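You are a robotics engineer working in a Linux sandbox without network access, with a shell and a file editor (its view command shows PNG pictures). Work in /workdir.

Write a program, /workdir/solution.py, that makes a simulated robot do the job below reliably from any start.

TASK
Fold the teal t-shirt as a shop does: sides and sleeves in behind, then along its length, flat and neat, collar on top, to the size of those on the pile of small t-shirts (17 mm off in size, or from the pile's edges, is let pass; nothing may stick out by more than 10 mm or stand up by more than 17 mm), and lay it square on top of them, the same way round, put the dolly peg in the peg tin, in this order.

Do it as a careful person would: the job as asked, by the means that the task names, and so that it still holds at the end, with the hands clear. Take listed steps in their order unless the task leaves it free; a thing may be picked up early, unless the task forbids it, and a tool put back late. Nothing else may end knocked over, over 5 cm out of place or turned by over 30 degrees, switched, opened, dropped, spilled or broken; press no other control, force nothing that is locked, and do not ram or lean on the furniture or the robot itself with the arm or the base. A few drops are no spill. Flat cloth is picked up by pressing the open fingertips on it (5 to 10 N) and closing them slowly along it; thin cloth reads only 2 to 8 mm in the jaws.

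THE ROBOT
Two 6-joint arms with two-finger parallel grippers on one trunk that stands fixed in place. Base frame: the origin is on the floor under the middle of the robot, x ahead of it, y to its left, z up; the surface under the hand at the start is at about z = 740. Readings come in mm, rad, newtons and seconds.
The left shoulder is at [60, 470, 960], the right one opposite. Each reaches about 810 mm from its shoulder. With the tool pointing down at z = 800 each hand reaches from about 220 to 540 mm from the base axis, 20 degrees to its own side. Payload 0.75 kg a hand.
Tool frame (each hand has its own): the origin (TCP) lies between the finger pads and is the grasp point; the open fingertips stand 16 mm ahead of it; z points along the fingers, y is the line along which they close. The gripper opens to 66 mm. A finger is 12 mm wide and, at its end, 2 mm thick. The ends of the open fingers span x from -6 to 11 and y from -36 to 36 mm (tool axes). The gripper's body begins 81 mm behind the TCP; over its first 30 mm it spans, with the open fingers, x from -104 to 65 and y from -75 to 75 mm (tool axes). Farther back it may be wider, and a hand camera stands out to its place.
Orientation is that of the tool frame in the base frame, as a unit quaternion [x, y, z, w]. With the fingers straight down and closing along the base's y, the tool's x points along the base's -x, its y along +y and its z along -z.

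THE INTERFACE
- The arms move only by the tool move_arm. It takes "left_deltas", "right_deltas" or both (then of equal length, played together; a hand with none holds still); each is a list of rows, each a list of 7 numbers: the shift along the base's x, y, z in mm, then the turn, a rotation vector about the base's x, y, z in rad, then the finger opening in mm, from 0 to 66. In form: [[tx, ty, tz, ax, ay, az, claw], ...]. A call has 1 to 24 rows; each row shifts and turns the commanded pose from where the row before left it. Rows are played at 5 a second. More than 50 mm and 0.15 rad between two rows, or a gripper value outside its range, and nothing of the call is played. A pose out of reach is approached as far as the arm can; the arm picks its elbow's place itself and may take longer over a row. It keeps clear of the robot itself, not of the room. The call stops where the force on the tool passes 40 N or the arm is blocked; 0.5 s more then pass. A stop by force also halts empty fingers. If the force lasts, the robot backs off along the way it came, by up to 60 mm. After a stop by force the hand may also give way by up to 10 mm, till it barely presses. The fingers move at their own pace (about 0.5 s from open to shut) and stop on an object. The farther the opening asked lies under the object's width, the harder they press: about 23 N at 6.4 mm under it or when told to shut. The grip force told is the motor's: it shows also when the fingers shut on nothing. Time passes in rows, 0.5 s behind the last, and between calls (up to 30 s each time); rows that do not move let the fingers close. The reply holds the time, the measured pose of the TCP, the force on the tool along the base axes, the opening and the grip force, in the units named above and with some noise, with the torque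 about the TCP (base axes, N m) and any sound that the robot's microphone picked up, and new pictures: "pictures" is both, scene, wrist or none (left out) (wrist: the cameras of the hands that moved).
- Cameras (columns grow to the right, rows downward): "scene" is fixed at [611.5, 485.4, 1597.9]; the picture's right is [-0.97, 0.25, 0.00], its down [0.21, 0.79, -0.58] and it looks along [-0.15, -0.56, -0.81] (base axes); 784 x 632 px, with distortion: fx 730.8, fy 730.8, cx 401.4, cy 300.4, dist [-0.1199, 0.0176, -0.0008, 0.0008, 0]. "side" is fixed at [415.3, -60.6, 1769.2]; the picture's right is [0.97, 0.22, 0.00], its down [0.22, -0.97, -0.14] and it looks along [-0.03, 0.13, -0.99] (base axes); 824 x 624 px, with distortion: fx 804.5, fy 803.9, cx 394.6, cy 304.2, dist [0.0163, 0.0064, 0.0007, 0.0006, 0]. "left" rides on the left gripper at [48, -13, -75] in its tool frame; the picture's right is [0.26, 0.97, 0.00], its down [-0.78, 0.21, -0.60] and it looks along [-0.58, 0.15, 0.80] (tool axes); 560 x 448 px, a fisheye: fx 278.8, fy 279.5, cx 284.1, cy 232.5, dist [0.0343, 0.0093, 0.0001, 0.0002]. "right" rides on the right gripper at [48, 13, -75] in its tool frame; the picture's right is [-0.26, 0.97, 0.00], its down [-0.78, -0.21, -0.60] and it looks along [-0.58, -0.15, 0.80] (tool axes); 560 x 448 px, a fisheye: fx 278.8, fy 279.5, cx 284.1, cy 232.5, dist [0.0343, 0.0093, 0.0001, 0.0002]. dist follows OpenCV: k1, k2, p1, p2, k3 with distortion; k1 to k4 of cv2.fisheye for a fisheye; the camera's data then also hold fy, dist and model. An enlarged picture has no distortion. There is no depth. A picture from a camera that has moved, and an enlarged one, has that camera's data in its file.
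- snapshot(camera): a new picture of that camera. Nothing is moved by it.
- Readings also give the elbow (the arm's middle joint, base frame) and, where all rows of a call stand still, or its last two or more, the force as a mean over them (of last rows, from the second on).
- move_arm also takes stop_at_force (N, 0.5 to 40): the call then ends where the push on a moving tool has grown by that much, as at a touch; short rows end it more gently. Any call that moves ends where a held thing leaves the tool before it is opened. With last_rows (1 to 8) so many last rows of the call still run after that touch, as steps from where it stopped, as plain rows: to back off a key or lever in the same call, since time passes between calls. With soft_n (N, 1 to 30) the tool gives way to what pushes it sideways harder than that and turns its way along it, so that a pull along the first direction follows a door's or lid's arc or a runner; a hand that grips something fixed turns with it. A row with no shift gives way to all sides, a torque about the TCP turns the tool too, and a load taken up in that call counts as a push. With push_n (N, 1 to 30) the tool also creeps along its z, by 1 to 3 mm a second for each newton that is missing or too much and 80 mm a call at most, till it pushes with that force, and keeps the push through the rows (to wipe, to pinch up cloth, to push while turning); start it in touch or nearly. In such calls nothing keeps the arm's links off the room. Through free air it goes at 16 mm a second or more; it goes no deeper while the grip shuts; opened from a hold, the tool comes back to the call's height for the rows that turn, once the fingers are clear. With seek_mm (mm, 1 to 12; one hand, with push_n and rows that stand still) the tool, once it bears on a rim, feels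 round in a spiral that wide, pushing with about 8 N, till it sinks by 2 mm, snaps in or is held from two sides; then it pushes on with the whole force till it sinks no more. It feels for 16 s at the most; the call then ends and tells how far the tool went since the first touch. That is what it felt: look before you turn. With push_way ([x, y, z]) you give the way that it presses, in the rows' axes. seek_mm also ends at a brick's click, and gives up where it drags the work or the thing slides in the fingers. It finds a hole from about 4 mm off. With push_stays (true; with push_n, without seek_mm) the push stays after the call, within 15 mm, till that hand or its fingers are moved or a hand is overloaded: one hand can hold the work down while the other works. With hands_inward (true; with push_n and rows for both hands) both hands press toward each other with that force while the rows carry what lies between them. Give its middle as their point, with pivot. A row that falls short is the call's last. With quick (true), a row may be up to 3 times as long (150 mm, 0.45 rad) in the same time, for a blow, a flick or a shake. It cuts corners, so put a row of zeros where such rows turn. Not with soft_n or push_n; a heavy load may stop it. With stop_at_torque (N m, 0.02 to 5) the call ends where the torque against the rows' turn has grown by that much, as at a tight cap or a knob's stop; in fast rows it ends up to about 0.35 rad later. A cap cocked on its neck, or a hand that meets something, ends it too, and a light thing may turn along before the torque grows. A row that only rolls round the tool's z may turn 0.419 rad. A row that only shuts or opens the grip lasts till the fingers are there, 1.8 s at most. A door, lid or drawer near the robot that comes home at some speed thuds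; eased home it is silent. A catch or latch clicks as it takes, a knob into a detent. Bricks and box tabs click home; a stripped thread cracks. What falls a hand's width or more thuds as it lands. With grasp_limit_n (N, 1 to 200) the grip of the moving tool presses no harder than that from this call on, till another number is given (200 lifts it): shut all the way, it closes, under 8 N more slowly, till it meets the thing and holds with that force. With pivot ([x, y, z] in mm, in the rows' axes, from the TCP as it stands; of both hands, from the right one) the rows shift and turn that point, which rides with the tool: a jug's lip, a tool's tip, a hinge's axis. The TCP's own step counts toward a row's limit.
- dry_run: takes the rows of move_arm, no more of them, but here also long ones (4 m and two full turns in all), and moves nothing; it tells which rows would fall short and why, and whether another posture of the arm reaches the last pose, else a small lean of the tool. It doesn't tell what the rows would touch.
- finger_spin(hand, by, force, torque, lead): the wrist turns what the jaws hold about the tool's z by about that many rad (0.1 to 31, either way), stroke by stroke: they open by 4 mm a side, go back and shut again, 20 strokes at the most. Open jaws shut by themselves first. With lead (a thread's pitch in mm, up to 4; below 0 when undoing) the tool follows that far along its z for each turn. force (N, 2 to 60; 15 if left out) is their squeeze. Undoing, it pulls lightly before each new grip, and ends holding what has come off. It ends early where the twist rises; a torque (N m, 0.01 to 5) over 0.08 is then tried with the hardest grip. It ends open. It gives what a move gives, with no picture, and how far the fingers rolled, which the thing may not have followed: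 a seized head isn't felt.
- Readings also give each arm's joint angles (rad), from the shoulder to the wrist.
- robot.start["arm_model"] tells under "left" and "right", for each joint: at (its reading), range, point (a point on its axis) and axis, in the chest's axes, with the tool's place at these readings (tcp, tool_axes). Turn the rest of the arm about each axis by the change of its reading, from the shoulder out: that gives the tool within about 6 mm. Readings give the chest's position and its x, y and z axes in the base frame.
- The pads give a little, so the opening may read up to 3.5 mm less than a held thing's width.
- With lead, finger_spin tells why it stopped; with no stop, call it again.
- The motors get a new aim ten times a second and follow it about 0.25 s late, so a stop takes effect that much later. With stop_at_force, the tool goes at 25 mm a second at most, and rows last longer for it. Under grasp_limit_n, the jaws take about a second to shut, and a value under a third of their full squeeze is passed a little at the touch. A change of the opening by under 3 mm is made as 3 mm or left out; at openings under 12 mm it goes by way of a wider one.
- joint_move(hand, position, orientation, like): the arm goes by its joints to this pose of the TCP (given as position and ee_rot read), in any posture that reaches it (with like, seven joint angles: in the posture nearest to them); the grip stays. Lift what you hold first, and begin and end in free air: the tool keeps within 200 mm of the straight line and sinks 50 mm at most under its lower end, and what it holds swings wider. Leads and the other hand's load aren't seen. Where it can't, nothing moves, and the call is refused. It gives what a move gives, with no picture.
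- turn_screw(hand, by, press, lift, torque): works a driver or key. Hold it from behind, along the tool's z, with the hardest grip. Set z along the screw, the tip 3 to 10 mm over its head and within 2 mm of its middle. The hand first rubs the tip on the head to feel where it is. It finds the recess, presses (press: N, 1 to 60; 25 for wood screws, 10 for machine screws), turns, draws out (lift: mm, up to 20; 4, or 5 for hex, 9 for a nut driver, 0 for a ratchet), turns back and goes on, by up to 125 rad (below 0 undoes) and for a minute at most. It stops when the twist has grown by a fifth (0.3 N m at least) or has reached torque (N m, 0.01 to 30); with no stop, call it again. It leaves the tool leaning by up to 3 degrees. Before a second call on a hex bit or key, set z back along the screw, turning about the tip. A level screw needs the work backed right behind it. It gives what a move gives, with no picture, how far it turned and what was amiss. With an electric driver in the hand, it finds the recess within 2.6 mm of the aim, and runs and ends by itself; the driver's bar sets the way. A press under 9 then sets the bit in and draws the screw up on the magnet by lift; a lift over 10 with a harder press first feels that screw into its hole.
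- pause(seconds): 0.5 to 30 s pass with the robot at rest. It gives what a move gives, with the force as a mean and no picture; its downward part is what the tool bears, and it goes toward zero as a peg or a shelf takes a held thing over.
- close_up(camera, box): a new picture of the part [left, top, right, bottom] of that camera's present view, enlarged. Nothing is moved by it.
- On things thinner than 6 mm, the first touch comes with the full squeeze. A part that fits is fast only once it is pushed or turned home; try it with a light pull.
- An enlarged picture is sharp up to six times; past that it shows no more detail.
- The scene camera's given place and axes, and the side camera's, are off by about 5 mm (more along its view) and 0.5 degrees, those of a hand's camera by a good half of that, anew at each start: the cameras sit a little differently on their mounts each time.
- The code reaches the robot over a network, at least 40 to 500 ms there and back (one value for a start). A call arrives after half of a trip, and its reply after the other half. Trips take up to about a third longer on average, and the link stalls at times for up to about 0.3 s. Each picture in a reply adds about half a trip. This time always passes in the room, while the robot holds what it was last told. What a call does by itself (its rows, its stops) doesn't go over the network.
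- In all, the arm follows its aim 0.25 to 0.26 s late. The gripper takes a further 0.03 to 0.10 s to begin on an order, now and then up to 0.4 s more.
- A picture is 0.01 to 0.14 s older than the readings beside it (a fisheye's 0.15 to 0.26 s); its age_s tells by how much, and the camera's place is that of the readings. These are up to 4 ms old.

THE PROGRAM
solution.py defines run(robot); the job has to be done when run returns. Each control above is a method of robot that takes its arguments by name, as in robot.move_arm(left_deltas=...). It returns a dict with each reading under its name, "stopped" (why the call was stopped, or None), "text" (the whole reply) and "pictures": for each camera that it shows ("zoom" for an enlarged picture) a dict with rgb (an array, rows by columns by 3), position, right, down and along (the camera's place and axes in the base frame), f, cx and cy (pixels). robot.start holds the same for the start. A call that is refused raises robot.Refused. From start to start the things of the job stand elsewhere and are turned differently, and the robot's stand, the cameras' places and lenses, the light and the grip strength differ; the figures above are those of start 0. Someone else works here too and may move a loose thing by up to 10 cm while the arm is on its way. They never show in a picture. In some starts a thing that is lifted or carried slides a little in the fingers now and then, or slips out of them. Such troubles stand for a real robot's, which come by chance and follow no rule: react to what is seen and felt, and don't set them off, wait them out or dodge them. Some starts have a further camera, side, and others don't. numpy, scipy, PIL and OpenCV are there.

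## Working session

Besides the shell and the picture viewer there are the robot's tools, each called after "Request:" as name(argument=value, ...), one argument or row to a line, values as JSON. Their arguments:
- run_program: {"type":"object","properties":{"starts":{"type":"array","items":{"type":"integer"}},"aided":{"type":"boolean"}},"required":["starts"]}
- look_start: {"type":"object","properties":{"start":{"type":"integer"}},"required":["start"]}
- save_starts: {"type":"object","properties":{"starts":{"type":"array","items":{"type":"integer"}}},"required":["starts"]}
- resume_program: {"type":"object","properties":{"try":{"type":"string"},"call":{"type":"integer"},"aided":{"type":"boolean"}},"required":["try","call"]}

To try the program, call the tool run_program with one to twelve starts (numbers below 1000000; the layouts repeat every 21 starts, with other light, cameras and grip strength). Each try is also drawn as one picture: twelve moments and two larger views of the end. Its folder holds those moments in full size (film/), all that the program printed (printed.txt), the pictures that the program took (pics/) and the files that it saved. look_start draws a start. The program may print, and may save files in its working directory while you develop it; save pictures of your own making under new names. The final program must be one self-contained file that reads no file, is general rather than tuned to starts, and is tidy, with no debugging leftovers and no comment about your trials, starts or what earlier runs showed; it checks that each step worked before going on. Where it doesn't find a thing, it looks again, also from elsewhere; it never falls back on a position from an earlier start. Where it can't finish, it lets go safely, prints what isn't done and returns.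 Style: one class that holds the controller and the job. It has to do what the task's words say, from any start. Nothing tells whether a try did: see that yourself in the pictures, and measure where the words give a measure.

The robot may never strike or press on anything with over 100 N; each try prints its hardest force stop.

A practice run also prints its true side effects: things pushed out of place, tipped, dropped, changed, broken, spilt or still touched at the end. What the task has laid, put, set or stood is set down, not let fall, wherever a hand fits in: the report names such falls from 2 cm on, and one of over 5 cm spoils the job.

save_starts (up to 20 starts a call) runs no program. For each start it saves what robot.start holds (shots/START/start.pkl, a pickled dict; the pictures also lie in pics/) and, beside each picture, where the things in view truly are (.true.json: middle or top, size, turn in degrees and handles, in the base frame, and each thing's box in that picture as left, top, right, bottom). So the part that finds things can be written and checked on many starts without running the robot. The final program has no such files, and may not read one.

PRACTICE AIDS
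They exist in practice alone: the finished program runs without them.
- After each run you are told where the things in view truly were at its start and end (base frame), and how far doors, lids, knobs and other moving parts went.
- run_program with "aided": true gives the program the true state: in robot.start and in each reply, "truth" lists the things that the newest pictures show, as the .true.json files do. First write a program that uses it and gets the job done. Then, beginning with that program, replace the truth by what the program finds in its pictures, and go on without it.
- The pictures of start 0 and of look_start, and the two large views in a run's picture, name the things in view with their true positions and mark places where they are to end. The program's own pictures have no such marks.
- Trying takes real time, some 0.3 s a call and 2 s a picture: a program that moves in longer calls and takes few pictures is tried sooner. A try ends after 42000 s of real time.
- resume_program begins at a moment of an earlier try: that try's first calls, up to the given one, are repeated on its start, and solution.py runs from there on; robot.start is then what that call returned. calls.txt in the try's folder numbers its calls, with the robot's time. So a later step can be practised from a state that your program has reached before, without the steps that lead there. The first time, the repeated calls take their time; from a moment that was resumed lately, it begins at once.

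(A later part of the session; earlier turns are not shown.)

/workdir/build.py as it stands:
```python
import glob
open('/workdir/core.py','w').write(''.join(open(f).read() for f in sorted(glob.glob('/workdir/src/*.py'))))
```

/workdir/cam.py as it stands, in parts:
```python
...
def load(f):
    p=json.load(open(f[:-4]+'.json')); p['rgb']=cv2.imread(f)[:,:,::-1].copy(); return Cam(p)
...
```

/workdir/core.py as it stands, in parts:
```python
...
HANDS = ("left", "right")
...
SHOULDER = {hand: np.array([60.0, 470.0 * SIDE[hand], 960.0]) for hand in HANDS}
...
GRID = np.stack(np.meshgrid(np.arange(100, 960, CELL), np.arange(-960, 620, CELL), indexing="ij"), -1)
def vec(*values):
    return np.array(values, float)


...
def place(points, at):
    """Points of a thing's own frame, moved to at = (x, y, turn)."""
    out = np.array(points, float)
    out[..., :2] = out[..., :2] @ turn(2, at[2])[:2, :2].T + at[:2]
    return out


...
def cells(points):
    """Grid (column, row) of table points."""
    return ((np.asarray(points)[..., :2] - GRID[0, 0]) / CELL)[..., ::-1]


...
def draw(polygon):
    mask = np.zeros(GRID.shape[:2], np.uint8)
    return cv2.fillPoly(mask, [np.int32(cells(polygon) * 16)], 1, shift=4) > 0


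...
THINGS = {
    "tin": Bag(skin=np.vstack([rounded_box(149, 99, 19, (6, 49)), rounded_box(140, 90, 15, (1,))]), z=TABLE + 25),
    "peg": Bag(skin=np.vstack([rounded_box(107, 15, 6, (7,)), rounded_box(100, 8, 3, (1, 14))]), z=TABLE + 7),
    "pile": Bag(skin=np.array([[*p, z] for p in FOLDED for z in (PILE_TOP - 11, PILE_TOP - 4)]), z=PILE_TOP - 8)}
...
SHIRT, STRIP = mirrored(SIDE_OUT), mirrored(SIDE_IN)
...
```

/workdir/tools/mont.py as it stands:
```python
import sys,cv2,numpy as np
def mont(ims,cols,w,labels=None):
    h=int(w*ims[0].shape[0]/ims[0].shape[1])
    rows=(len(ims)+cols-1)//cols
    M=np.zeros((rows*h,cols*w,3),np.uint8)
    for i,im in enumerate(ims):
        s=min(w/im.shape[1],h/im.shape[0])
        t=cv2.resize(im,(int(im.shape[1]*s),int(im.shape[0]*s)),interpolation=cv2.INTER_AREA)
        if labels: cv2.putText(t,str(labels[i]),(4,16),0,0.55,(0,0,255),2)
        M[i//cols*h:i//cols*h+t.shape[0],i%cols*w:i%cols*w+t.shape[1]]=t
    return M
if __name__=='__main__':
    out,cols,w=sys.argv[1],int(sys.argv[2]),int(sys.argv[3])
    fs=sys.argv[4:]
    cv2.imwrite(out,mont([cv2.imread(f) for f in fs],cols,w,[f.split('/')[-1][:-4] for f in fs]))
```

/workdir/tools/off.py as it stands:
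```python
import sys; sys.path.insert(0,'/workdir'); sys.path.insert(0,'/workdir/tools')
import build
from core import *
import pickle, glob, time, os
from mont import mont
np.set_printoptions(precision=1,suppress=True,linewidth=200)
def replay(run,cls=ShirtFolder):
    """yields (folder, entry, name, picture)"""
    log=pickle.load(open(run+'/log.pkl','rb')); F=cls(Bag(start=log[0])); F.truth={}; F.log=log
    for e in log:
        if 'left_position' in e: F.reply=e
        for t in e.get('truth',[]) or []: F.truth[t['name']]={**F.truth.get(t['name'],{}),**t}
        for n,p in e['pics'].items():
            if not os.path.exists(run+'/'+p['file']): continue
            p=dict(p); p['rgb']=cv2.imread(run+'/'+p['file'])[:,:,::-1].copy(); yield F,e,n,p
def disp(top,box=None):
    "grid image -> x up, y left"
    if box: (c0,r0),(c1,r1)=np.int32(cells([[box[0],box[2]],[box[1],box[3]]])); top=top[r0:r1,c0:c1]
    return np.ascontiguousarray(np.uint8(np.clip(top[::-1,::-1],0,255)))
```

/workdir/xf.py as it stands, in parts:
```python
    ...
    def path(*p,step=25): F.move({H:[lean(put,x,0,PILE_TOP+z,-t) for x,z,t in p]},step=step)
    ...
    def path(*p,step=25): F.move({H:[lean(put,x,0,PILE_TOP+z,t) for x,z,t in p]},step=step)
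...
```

View /workdir/a.png

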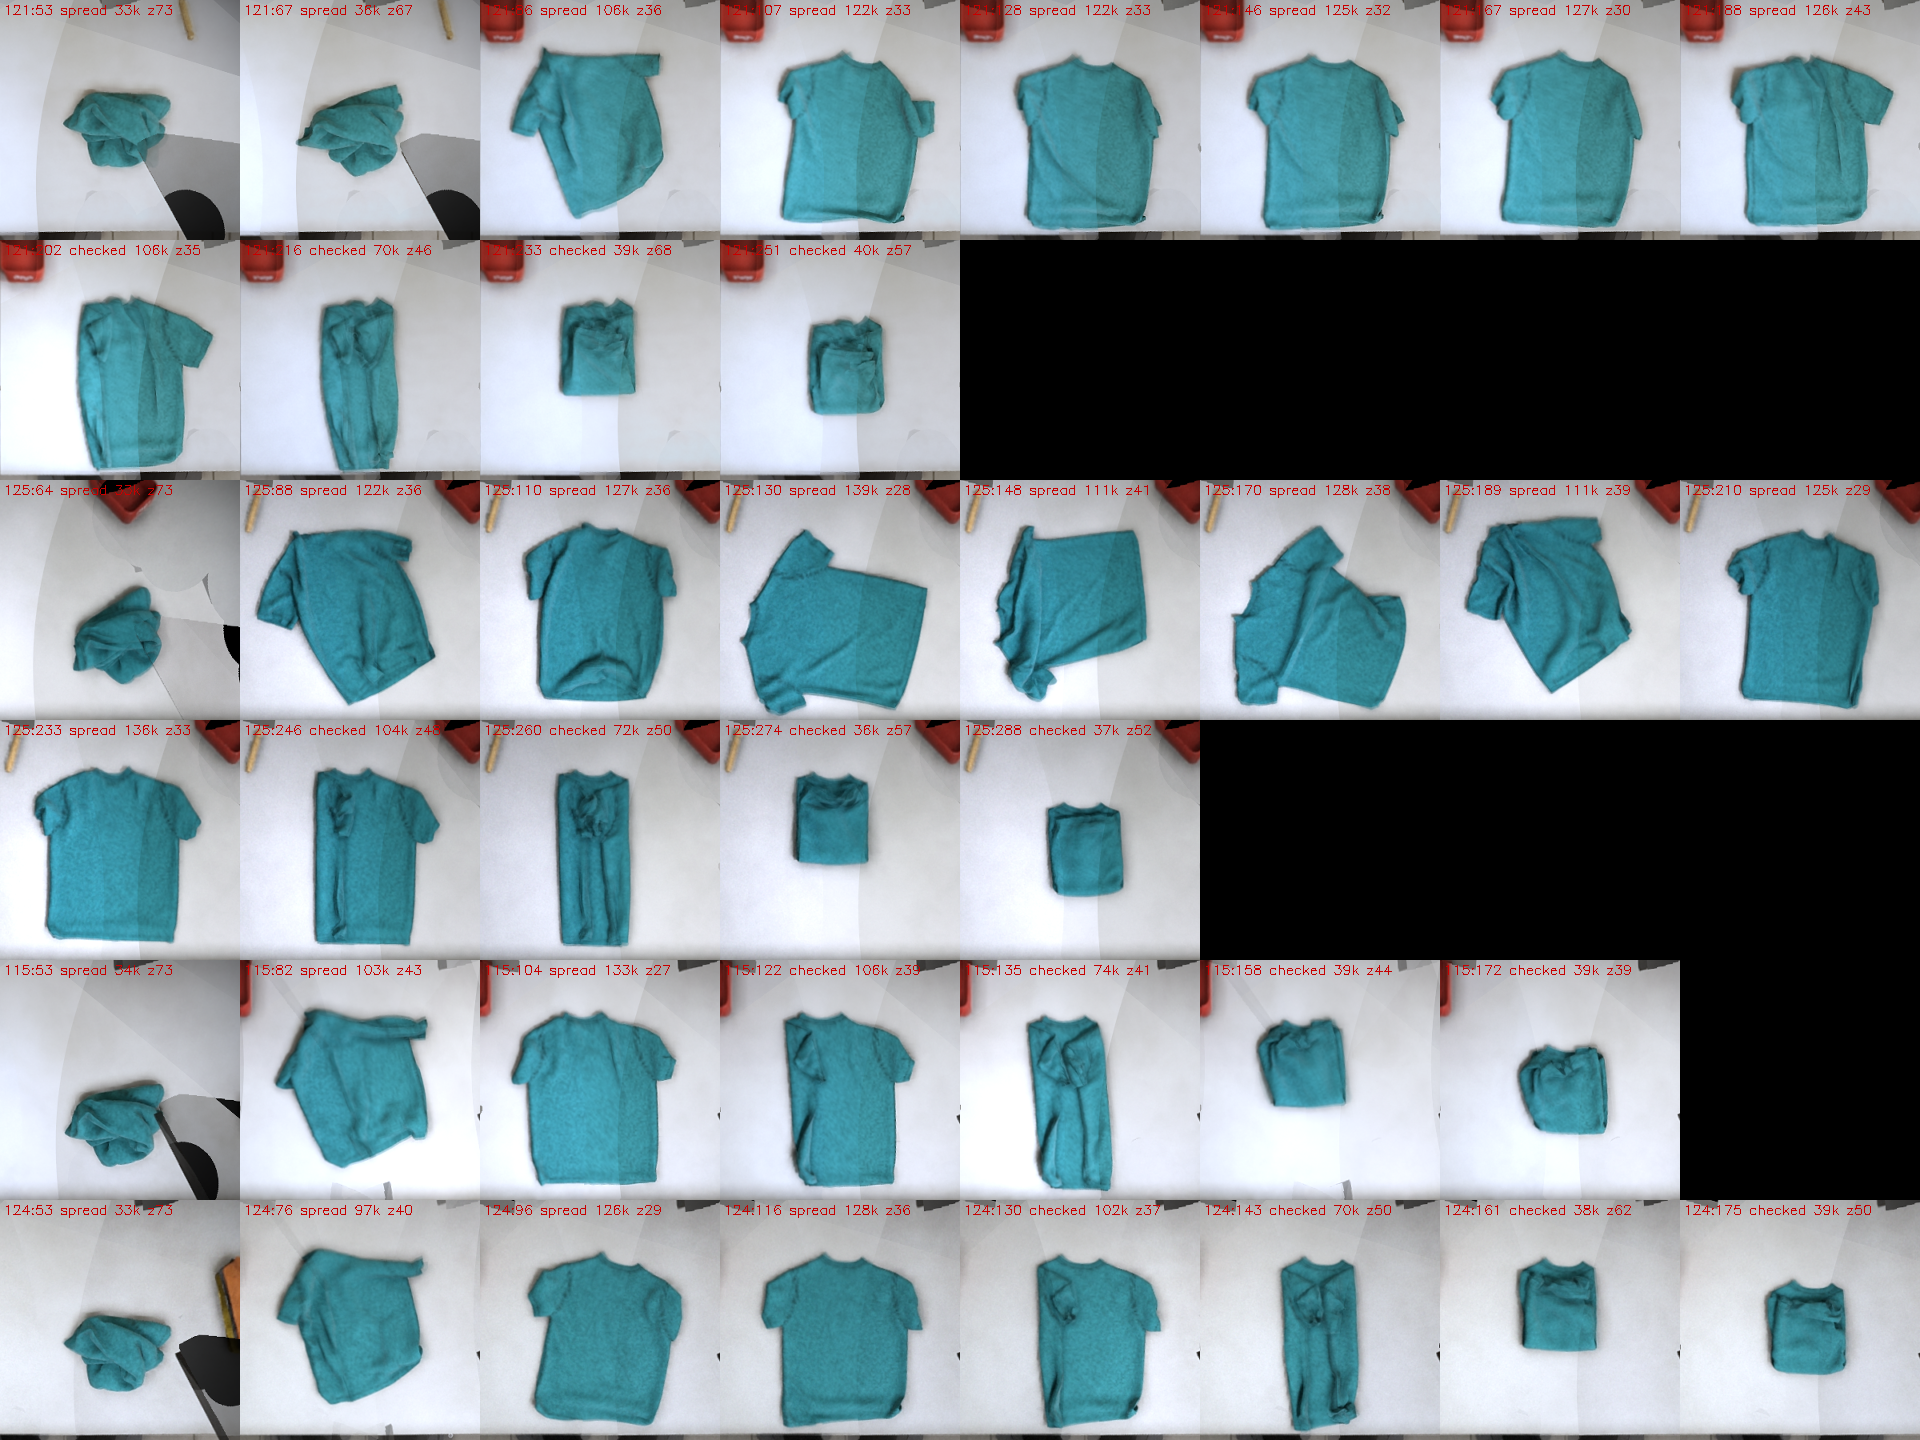

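View /workdir/runs/040_start118/film.png

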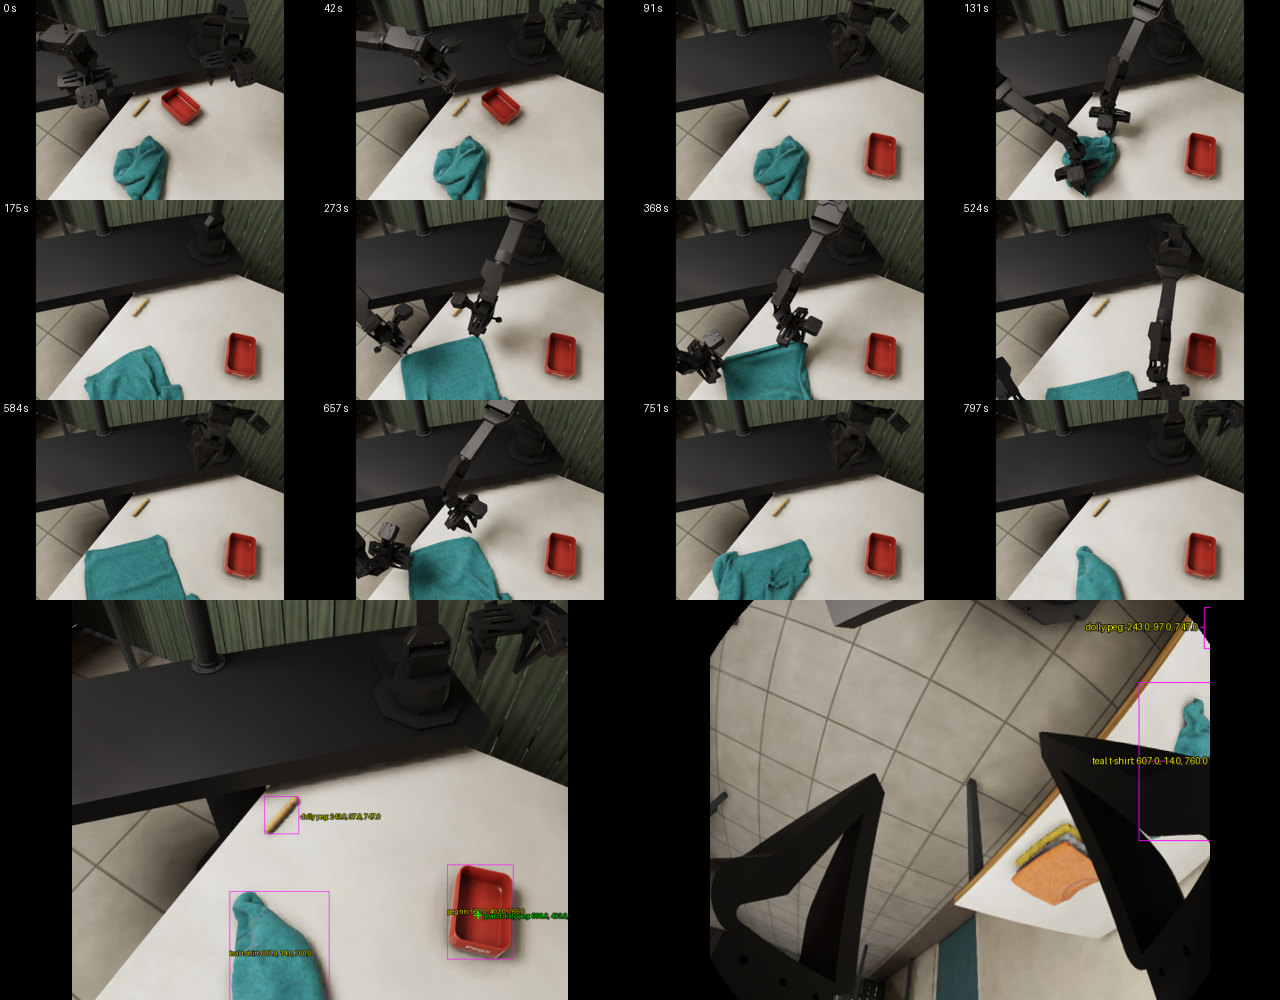

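```bash
cd /workdir && for s in 125 121; do grep -E "^(FIT|LAYBY|    !!)" runs/040_start$s/out.txt | sed 's/np.float64//g; s/array//g' | cut -c1-150 | head -20; done; for r in runs/040_start1{05,07,08,11,14,15,21,22,23,24,25}; do grep -B1 '!!' $r/out.txt | grep -v '^--' | paste - - | sed "s/real=[0-9]*//; s/out of reach, approached as far as the arm can//; s/^/${r: -3} /; s/Fz=[-0-9]* //g; s/  */ /g" | cut -c1-260; done
```

```text
    !! ["right hand out of reach, approached as far as the arm can: row 5 (row 5: the arm can't take that pose from this posture; short by 14.0 mm and
FIT [407.8 -64.5] -89.9 0.232 [  87.4 -107.9] [293.4 131.5] size [206.  239.4] sleeve 0.0
LAYBY [([ 336.3, -154. ]), ([ 539.5, -322.9])] True [((11.0), 264), ((14.6), 245), ((19.7), 198)]
FIT [304.8 -82.4] 28.4 0.857 [  -2.8 -205.4] [438.5 214.2] size [441.2 419.6] sleeve 3852.0
LAYBY [([257.8,  31.5]), ([ 368.3, -183.3])] False [((2.8), 286), ((5.6), 291), ((5.8), 242)]
FIT [265.2   5.5] -1.7 0.891 [  -2.4 -185.5] [429.7 188.7] size [432.1 374.2] sleeve 3552.0
LAYBY [([610.5, 183.8]), ([268.4, 134.7])] False [((5.3), 346), ((5.6), 247), ((8.2), 365)]
FIT [222.7  30.1] -3.5 0.723 [   1.6 -227.4] [450.9 220.9] size [449.3 448.2] sleeve 6912.0
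LAYBY [([622.7,  18.1]), ([ 535.9, -215.3])] True [((0.5), 305), ((4.6), 310), ((5.6), 339)]
FIT [284.5  16.9] 2.8 0.697 [ -16.3 -190.6] [409.8 183. ] size [426.1 373.6] sleeve 1716.0
LAYBY [([269.1,  91.3]), ([ 409.8, -159. ])] False [((2.3), 271), ((5.1), 297), ((7.9), 250)]
FIT [231.4  74.1] -18.9 0.704 [ -14.3 -216. ] [455.3 203.7] size [469.6 419.6] sleeve 4220.0
LAYBY [([463.6, 209.9]), ([622.6, -55.7])] True [((3.5), 280), ((4.7), 309), ((6.0), 293)]
FIT [343.9 -87.1] 31.4 0.789 [   2.7 -192.6] [424.2 194.3] size [421.5 386.9] sleeve 2544.0
LAYBY [([284.2,  22.1]), ([ 450.5, -173.1])] False [((2.8), 307), ((4.1), 260), ((4.7), 257)]
FIT [256.1   5.1] -5.5 0.881 [  -3.  -175.7] [420.7 202.2] size [423.7 377.9] sleeve 2628.0
LAYBY [([270.9, 138.5]), ([ 247.8, -139. ])] False [((1.0), 278), ((6.8), 311), ((6.9), 263)]
FIT [264.8  22.5] -2.4 0.931 [  -2.5 -211.5] [420.6 199.5] size [423.1 411. ] sleeve 5320.0
FIT [256.9  18.5] -0.3 0.941 [  -4.1 -214.8] [423.1  90.6] size [427.2 305.5]
FIT [250.4  10.7] 0.5 0.923 [ -0.9 -88.5] [425.8  88.5] size [426.7 177. ]
FIT [ 295.2 -273.6] 8.2 0.236 [  97.3 -135.6] [286.  128.4] size [188.7 264. ] sleeve 0.0
LAYBY [([ 500.8, -114.5]), ([ 551.7, -373.3])] True [((10.4), 227), ((11.2), 264), ((16.0), 200)]
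FIT [ 297.4 -272.8] 24.6 0.253 [  91.8 -140.6] [282.3 139.9] size [190.5 280.6] sleeve 0.0
LAYBY [([452.8, -48.1]), ([ 586.4, -294.8])] True [((7.2), 280), ((7.7), 247), ((10.4), 246)]
FIT [314.5 -68.3] 22.8 0.754 [   3.5 -209.7] [418.6 197.9] size [415.1 407.6] sleeve 2568.0
LAYBY [([272.5,  63.6]), ([ 414.2, -157.5])] False [((1.8), 287), ((5.0), 289), ((5.4), 263)]
FIT [249.6  -8.6] -7.4 0.864 [  -2.3 -193.3] [418.  198.9] size [420.3 392.3] sleeve 3836.0
LAYBY [([268.9, 139.5]), ([ 261.6, -159.7])] False [((0.4), 299), ((2.0), 295), ((6.3), 293)]
FIT [239.6 -14.3] -3.5 0.860 [  -1.4 -171.3] [418.  187.6] size [419.4 359. ] sleeve 1568.0
LAYBY [([262.4, 127.6]), ([ 260.3, -161.3])] False [((1.1), 289), ((4.9), 350), ((6.9), 279)]
FIT [240.7 -11.8] -1.8 0.880 [  -1.  -187.5] [421.8 197.2] size [422.8 384.7] sleeve 2776.0
LAYBY [([248.7, 134.3]), ([ 266.9, -157.5])] False [((0.8), 292), ((6.9), 364), ((6.9), 295)]
FIT [247.4  -6.2] -5.8 0.892 [  -1.3 -174.9] [424.2 207.1] size [425.6 382. ] sleeve 1788.0
LAYBY [([264.1, 139.8]), ([ 249.1, -140.7])] False [((1.4), 281), ((6.7), 298), ((6.8), 295)]
FIT [251.4 -22.2] 0.8 0.886 [  -1.2 -214.4] [410.5 185.4] size [411.7 399.8] sleeve 3012.0
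FIT [245.7  -8.8] 2.8 0.915 [   1.1 -236.8] [412.7 101.8] size [411.6 338.6]
FIT [236.6 -11.1] 2.7 0.890 [  1.2 -92.9] [416.7  95.3] size [415.5 188.2]
FIT [533.4   4.2] -0.2 0.924 [-109.5  -94.5] [118.3  91.8] size [227.8 186.3]
FIT [487.3 -16.8] -0.2 0.924 [-109.4  -93.4] [122.7  94.5] size [232.1 188. ]
    !! ['right hand out of reach, approached as far as the arm can: row 13 (row 13: joint 6 at its end (1 is at the shoulder); short by 10.0 mm and 0.
105 #105 fold_over/release t=210.8 l:[568. 16. 787.] t0.8 e=[ 2. 7. -48.] g=40.6 r:[333. 59. 777.] t0.8 e=[ 1. 1. -49.] g=40.0	 !! ['left hand : row 3 (row 3: the arm would meet the other arm; short by 19.0 mm and 0.07 rad)']
105 #202 look_from/travel t=434.9 r:[ 489. -510. 950.] t0.8 e=[ -16. -169. 11.] g=66.1	 !! ["right hand : row 2 (row 2: the arm can't take that pose from this posture; short by 4.0 mm and 0.105 rad)"]
107 #189 look_from/travel t=386.0 r:[ 392. -465. 1072.] t0.5 e=[ -88. -450. 40.] g=66.0	 !! ['right hand : row 8 (row 8: joint 6 at its end (1 is at the shoulder); short by 6.0 mm and 0.052 rad)']
108 #225 look_from/travel t=469.2 r:[ 501. -644. 937.] t0.8 e=[ -71. -187. -2.] g=66.0	 !! ["right hand : row 14 (row 14: the arm can't take that pose from this posture; short by 4.0 mm and 0.105 rad)"]
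111 #190 look_from/travel t=404.5 r:[ 480. -509. 940.] t0.8 e=[ -17. -191. 1.] g=66.0	 !! ["right hand : row 12 (row 12: the arm can't take that pose from this posture; short by 4.0 mm and 0.017 rad)"]
114 #143 fold_over/release t=266.4 l:[539. 64. 779.] t0.6 e=[ -2. 9. -53.] g=40.2 r:[284. 53. 780.] t0.3 e=[ 1. -1. -50.] g=39.6	 !! ['left hand : row 3 (row 3: the arm would meet the other arm; short by 8.0 mm and 0.07 rad)']
114 #228 look_from/travel t=449.5 r:[ 464. -636. 939.] t0.8 e=[ -73. -180. 0.] g=66.0	 !! ["right hand : row 14 (row 14: the arm can't take that pose from this posture; short by 3.0 mm and 0.035 rad)"]
115 #112 fold_over/release t=251.1 l:[538. 55. 784.] t0.6 e=[ -2. 5. -50.] g=40.4 r:[282. 70. 774.] t0.4 e=[ 2. -2. -51.] g=40.3	 !! ['left hand : row 3 (row 3: the arm would meet the other arm; short by 7.0 mm and 0.052 rad)']
115 #113 look_from/travel t=252.5 l:[536. 55. 830.] t0.4 e=[ 76. -160. -330.] g=40.4 r:[283. 70. 822.] t0.4 e=[-177. 285. -338.] g=40.3	 !! ['right hand : row 2 (row 2: the arm would meet the other arm; short by 33.0 mm and 0.017 rad)']
115 #182 look_from/travel t=415.7 r:[ 385. -443. 1074.] t0.5 e=[ -99. -429. 43.] g=66.0	 !! ['right hand : row 6 (row 6: joint 6 at its end (1 is at the shoulder); short by 13.0 mm and 0.14 rad)']
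121 #256 look_from/travel t=550.4 r:[ 453. -370. 1059.] t0.5 e=[ -35. -353. 28.] g=65.9	 !! ['right hand : row 13 (row 13: joint 6 at its end (1 is at the shoulder); short by 10.0 mm and 0.122 rad)']
121 #308 look_from/travel t=664.8 r:[ 396. -726. 938.] t0.8 e=[-116. -158. -1.] g=65.9	 !! ["right hand : row 15 (row 15: the arm can't take that pose from this posture; short by 5.0 mm and 0.105 rad)"]
122 #214 look_from/travel t=448.3 r:[ 507. -579. 939.] t0.8 e=[ -40. -172. -0.] g=65.9	 !! ["right hand : row 12 (row 12: the arm can't take that pose from this posture; short by 3.0 mm and 0.035 rad)"]
123 #102 fold_over/release t=204.8 l:[561. 22. 782.] t0.7 e=[ -2. 5. -54.] g=40.3 r:[301. 57. 777.] t0.6 e=[ 2. 0. -49.] g=39.9	 !! ['left hand : row 3 (row 3: the arm would meet the other arm; short by 4.0 mm and 0.017 rad)']
123 #111 fold_side/pinch t=219.3 l:[ 287. -143. 754.] t0.4 e=[ 1. -5. 10.] g=36.1 r:[ 554. -185. 744.] t0.1 e=[-2. 0. 2.] g=35.9	 !! ["left hand : row 4 (row 4: the arm would meet the robot's body; short by 3.0 mm and 0.0 rad)"]
123 #112 fold_side/pinch t=220.2 l:[ 287. -143. 754.] t0.5 e=[0. 0. 5.] g=36.1 r:[ 556. -185. 743.] t0.1 e=[3. 1. 3.] g=35.6	 !! ["left hand : row 1 (row 1: the arm would meet the robot's body; short by 8.0 mm and 0.122 rad)"]
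123 #113 fold_side/pinch t=221.6 l:[ 290. -143. 754.] t0.5 e=[ 3. -0. -0.] g=3.0 r:[ 556. -184. 743.] t0.1 e=[-1. 1. 0.] g=2.4	 !! ["left hand : row 1 (row 1: the arm would meet the robot's body; short by 12.0 mm and 0.122 rad)"]
123 #160 look_from/travel t=329.0 r:[ 381. -424. 1071.] t0.5 e=[-107. -407. 40.] g=66.0	 !! ['right hand : row 7 (row 7: joint 6 at its end (1 is at the shoulder); short by 6.0 mm and 0.052 rad)']
124 #227 look_from/travel t=499.2 r:[ 495. -501. 939.] t0.8 e=[ -10. -196. -0.] g=65.7	 !! ["right hand : row 15 (row 15: the arm can't take that pose from this posture; short by 6.0 mm and 0.087 rad)"]
125 #35 bring/carry t=66.1 r:[ 581. -128. 777.] t0.7 e=[-140. 123. -7.] g=2.5	 !! ["right hand : row 5 (row 5: the arm can't take that pose from this posture; short by 14.0 mm and 0.105 rad)"]
125 #298 look_from/travel t=549.8 r:[ 380. -466. 1068.] t0.5 e=[-103. -448. 36.] g=66.0	 !! ['right hand : row 8 (row 8: joint 6 at its end (1 is at the shoulder); short by 11.0 mm and 0.14 rad)']
```

```bash
cd /workdir && cat > /tmp/t.py <<'E'
import sys; sys.path.insert(0,'/workdir/tools')
from off import *
L=pickle.load(open('layouts.pkl','rb')); s=L[13]
im=np.full((*GRID.shape[:2],3),90,np.uint8); im[s.room>0]=235; im[s.cloth.mask]=(140,140,0)
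for n,c in(('tin',(0,0,200)),('peg',(0,160,220)),('pile',(0,120,255))):
    im[draw(cv2.convexHull(np.float32(place(THINGS[n].skin,s.things[n])[:,:2]))[:,0])]=c
for at,c in((vec(385,0,0),(255,0,0)),(vec(310,70,0),(0,150,0)),(vec(290,40,.3),(200,0,200))):
    cv2.polylines(im,[np.int32(cells(place(SHIRT,at)))],True,c,1)
for h in HANDS:
    for r in(600,730): cv2.circle(im,np.int32(cells(SHOULDER[h])).tolist(),r//2,(0,0,0),1)
cv2.imwrite('b.png',disp(im))
E
python /tmp/t.py
```

```text
(no output)
```

View /workdir/b.png

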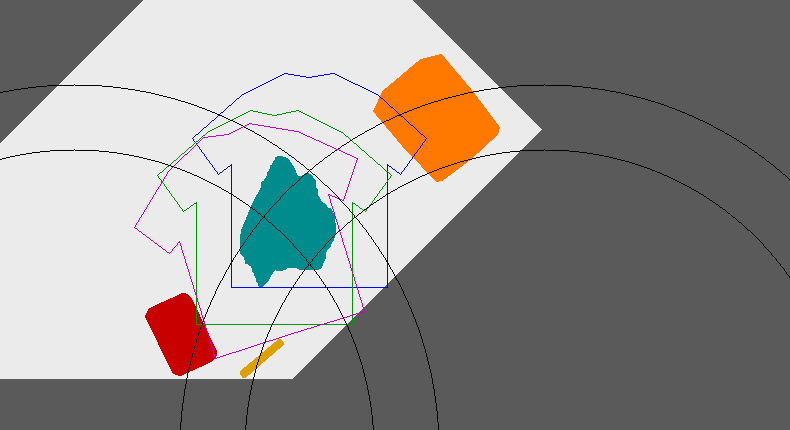

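```bash
cd /workdir && ls && wc -l src/*.py core.py && cat src/a_geometry.py
```

```text
__pycache__
a.png
b.png
build.py
cam.py
core.py
dev.py
exp.py
layouts.pkl
lib.py
pics
runs
shots
solution.py
src
src_old13
src_old27
src_old28
src_old39
start0
tools
view
xf.py
   232 src/a_geometry.py
   217 src/b_vision.py
    81 src/b_wshirt.py
   230 src/c_control.py
   247 src/d_things.py
   282 src/e_cloth.py
   250 src/f_fold.py
  1539 core.py
  3078 total
"""Fold the teal t-shirt, lay it on the pile, then put the dolly peg in the peg tin.

Lengths are in mm and angles in rad, in the base frame. A hand pose is the array
[x, y, z, heading, tilt, roll, slant]: where the fingertips are, the way the hand leans, how far
it leans from straight down, its turn about the fingers, and its turn about their closing line.
"""
from contextlib import suppress
from itertools import islice, permutations, product
from types import SimpleNamespace as Bag

import cv2
import numpy as np
from scipy import ndimage
from scipy.optimize import least_squares
from scipy.spatial.transform import Rotation

HANDS = ("left", "right")
SIDE = {"left": 1.0, "right": -1.0}
TABLE = 740.0

# The arm: links, joint axes, and how its soft joints lag (degrees; plain, and per unit of load).
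SHOULDER = {hand: np.array([60.0, 470.0 * SIDE[hand], 960.0]) for hand in HANDS}
UPPER_ARM, FOREARM, WRIST, FINGERTIP = 305.9, 300.0, 199.7, 16.0
JOINT_AXES = (2, 1, 1, 0, 1, 0)
TOOL_AXES = np.array([[0.0, 0, 1], [0, 1, 0], [-1, 0, 0]])
SAG = np.radians([0, -1.28, -0.35, 0, -0.5, 0])
FRICTION = np.radians([0.22, 0.54, 0.13, 0.22, 0.28, 0.25])
LOAD_FRICTION = np.radians([0, 0.66, 0.81, 0, 0.3, 0])

# The front top edge of the trunk, which is wider than the table.
TRUNK = np.array([160.0, 0, 840])
# Balls (x, y, z, radius in tool axes) that cover a gripper with its brackets.
GRIPPER = np.array([
    [2, 0, 0, 22], [0, -18, -35, 32], [0, 18, -35, 32], [0, -50, -92, 36], [0, 50, -92, 36],
    [45, 0, -90, 36], [-60, 0, -105, 34], [-104, 0, -118, 44], [0, 0, -130, 50], [0, 0, -190, 50]], float)
# Outline of one finger as its camera sees it (tool axes, y from the finger's inner face).
FINGER = np.array([
    [-5, -1, 17], [-5, 3, 17], [8, -1, 17], [26, -4, -62], [22, 46, -70], [-20, -3, -70],
    [-12, 50, -44], [-12, 30, -24], [14, 46, -38]], float)
# The right hand's camera, from the fingertips (tool axes), and the roll at which it looks back under a leaning hand.
RIGHT_CAMERA, CAMERA_DOWN = np.array([48.0, 13, -91]), 2.8

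# The top view of the table: row = x, column = y.
CELL = 2.0
GRID = np.stack(np.meshgrid(np.arange(100, 960, CELL), np.arange(-960, 620, CELL), indexing="ij"), -1)


def vec(*values):
    return np.array(values, float)


def norm(v):
    return np.linalg.norm(v, axis=-1)


def unit(v):
    return np.asarray(v, float) / max(norm(v), 1e-9)


def bearing(v):
    return np.arctan2(v[..., 1], v[..., 0])


def way(angle):
    return np.stack([np.cos(angle), np.sin(angle)], -1)


def left_of(v):
    return vec(-v[1], v[0])


def wrap(angle, period=2 * np.pi):
    return (angle + period / 2) % period - period / 2


def turn(axis, angle):
    """Rotation matrix about the x (0), y (1) or z (2) axis."""
    m, i, j = np.eye(3), (axis + 1) % 3, (axis + 2) % 3
    m[i, i] = m[j, j] = np.cos(angle)
    m[j, i], m[i, j] = np.sin(angle), -np.sin(angle)
    return m


def place(points, at):
    """Points of a thing's own frame, moved to at = (x, y, turn)."""
    out = np.array(points, float)
    out[..., :2] = out[..., :2] @ turn(2, at[2])[:2, :2].T + at[:2]
    return out


def place_all(points, places):
    """Points of a thing's own frame at each of many places."""
    x, y = np.asarray(points, float).T[:2, :, None]
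    return places[:, None, :2] + x * way(places[:, 2:]) + y * way(places[:, 2:] + np.pi / 2)


def unplace(points, at):
    return (np.asarray(points, float) - at[:2]) @ turn(2, at[2])[:2, :2]


def make_pose(tip, heading=0.0, tilt=0.0, roll=0.0, slant=0.0):
    return vec(*tip, heading, tilt, roll, slant)


def raised(z):
    """The change of a pose that lifts it by z."""
    return make_pose((0, 0, z))


def tool_frame(pose):
    axes = turn(2, pose[3]) @ turn(1, np.pi - pose[4]) @ turn(2, pose[5]) @ turn(1, -pose[6])
    return pose[:3] - FINGERTIP * axes[:, 2], axes


def arm_chain(hand, q):
    """Forward kinematics: the TCP, the tool's axes, and each joint's axis and place."""
    frame, point, axes, points = np.eye(3), SHOULDER[hand], [], []
    for axis, length, angle in zip(JOINT_AXES, (0, UPPER_ARM, FOREARM, 0, WRIST, 0), q):
        axes.append(frame[:, axis])
        points.append(point)
        frame = frame @ turn(axis, angle)
        point = point + frame[:, 0] * length
    return point, frame @ TOOL_AXES, np.array(axes), np.array(points)


def arm_joints(hand, tcp, axes):
    """Inverse kinematics, elbow up."""
    w = tcp - WRIST * axes[:, 2] - SHOULDER[hand]
    d = np.clip(norm(w), 50, UPPER_ARM + FOREARM - 0.01)
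    lift = np.arccos((UPPER_ARM ** 2 + d * d - FOREARM ** 2) / (2 * UPPER_ARM * d))
    bend = np.arccos((d * d - UPPER_ARM ** 2 - FOREARM ** 2) / (2 * UPPER_ARM * FOREARM))
    base, pitch = bearing(w), -np.arctan2(w[2], norm(w[:2])) - lift
    m = (turn(2, base) @ turn(1, pitch + bend)).T @ axes @ TOOL_AXES.T
    return vec(base, pitch, bend, np.arctan2(m[1, 0], -m[2, 0]), np.arccos(np.clip(m[0, 0], -1, 1)),
               np.arctan2(m[0, 1], m[0, 2]))


def reachable(hand, pose, bend=0.4):
    """Whether a pose keeps the elbow bent by so much, the joints in their ranges and the gripper off the trunk."""
    tcp, axes = tool_frame(pose)
    q = arm_joints(hand, tcp, axes)
    if not (bend < q[2] < 2.7 and -3.0 < q[1] < -0.23 and abs(q[3]) < 2.4 and 0.33 < q[4] < 2.1 and abs(q[5]) < 2.9):
        return False
    beyond = np.maximum(tcp + GRIPPER[:, :3] @ axes.T - TRUNK, 0)
    return (np.hypot(beyond[:, 0], beyond[:, 2]) - GRIPPER[:, 3]).min() > 15


def joint_lag(hand, q, going):
    """How far the command has to lead each joint, for the ways (-1 to 1) in which they last moved."""
    tcp, _, axes, points = arm_chain(hand, q)
    load = np.zeros(6)
    for mass, at, last in ((1.03, points[2], 1), (0.68, points[3], 2), (1.0, tcp, 5)):
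        load[:last + 1] -= mass * np.cross(axes, at - points)[:last + 1, 2] / 1000
    return SAG * load + going * (FRICTION + LOAD_FRICTION * abs(load))


def outward(hand, point):
    """The bearing of a point from the hand's shoulder."""
    return bearing(point[..., :2] - SHOULDER[hand][:2])


def holding(grasp, at, skew=0.0):
    """The pose of a grasp (given in a thing's own frame) on the thing at a place, or None if it is out of reach."""
    if norm(at[:2] - SHOULDER[grasp.hand][:2]) > 680 + 200 * grasp.tilt:
        return None
    tip = place(grasp.tip, at)
    home = outward(grasp.hand, tip)
    pose = make_pose(tip, home + wrap(at[2] + grasp.heading + skew - home), grasp.tilt)
    return pose if abs(pose[3] - home) < 2.2 and reachable(grasp.hand, pose) else None


def edge_pose(at, tip, tilt, twist=0.0, slant=0.0):
    """A pose that holds an edge which runs along a frame's x; the fingers tilt toward its y and slant toward its x."""
    return make_pose(place(tip, at), at[2] + np.pi / 2 + twist, tilt, np.pi / 2, slant)


def opened(pose, opening):
    """The pose in which the lower of two open fingertips is where the shut ones are in this pose."""
    across = tool_frame(pose)[1][:, 1]
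    return pose + make_pose(across * np.sign(across[2]) * opening / 2)


def in_reach(pose, stiffness, bend=0.45):
    """The nearest pose that the right hand reaches: drawn in, or tilted, a rad counting as so many mm."""
    inward = -way(outward("right", pose))
    changes = sorted(product(np.arange(0, 260, 8), np.arange(-1.2, 1.21, 0.06)), key=lambda c: c[0] + stiffness * abs(c[1]))
    poses = (pose + make_pose((*back * inward, 0), tilt=tilt) for back, tilt in changes)
    return next((near for near in poses if abs(near[4]) < 1.35 and reachable("right", near, bend)), pose)


def arm_balls(hand, tcp, axes):
    """Middles and radii of balls that cover an arm."""
    shoulder, elbow, wrist = arm_chain(hand, arm_joints(hand, tcp, axes))[3][1:4]
    links = np.vstack([np.linspace(wrist, elbow, 7), np.linspace(elbow, shoulder, 7)])
    return np.vstack([tcp + GRIPPER[:, :3] @ axes.T, links]), np.r_[GRIPPER[:, 3], [45.0] * 14]


def balls_gap(a, b):
    return (norm(a[0][:, None] - b[0]) - a[1][:, None] - b[1]).min()


def clearance(poses):
    """The gap between the two arms in these poses."""
    return balls_gap(*(arm_balls(hand, *tool_frame(poses[hand])) for hand in HANDS))


def pose_options(hand, tip, heading, tilt):
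    """The poses with the fingertips at tip that the arm reaches, best first: near a heading and tilt, the elbow bent."""
    home = outward(hand, tip)
    heading = home + wrap(heading - home)
    steepest = np.interp(tip[2] - TABLE, (5, 110, 300), (0.84, 1.2, 1.6))
    leans = np.array(list(product([heading, *(home + np.arange(-2.1, 2.2, 0.14))],
                                  [min(tilt, steepest), *np.arange(steepest, -0.1, -0.06)])))
    along = np.c_[np.sin(leans[:, 1:]) * way(leans[:, 0]), -np.cos(leans[:, 1])]
    stretch = norm(tip - (WRIST + FINGERTIP) * along - SHOULDER[hand])
    costs = (leans - (heading, tilt)) ** 2 @ (1, 0.6) + (np.maximum(stretch - 560, 0) / 50) ** 2
    for i in np.argsort(costs):
        pose = make_pose(tip, *leans[i])
        if stretch[i] < 600 and reachable(hand, pose):
            yield Bag(pose=pose, cost=costs[i], balls=arm_balls(hand, *tool_frame(pose)))


def poses_at(tips, likes):
    """For each hand a pose at its tip, near its liked (heading, tilt), the hands clear of each other; or None."""
    for count in (1, 12, 70, 250):
        options = [list(islice(pose_options(hand, tips[hand], *likes[hand]), count)) for hand in tips]
        for choice in sorted(product(*options), key=lambda choice: sum(option.cost for option in choice)):
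            if len(choice) == 1 or balls_gap(choice[0].balls, choice[1].balls) > 18:
                return {hand: option.pose for hand, option in zip(tips, choice)}
    return None
```

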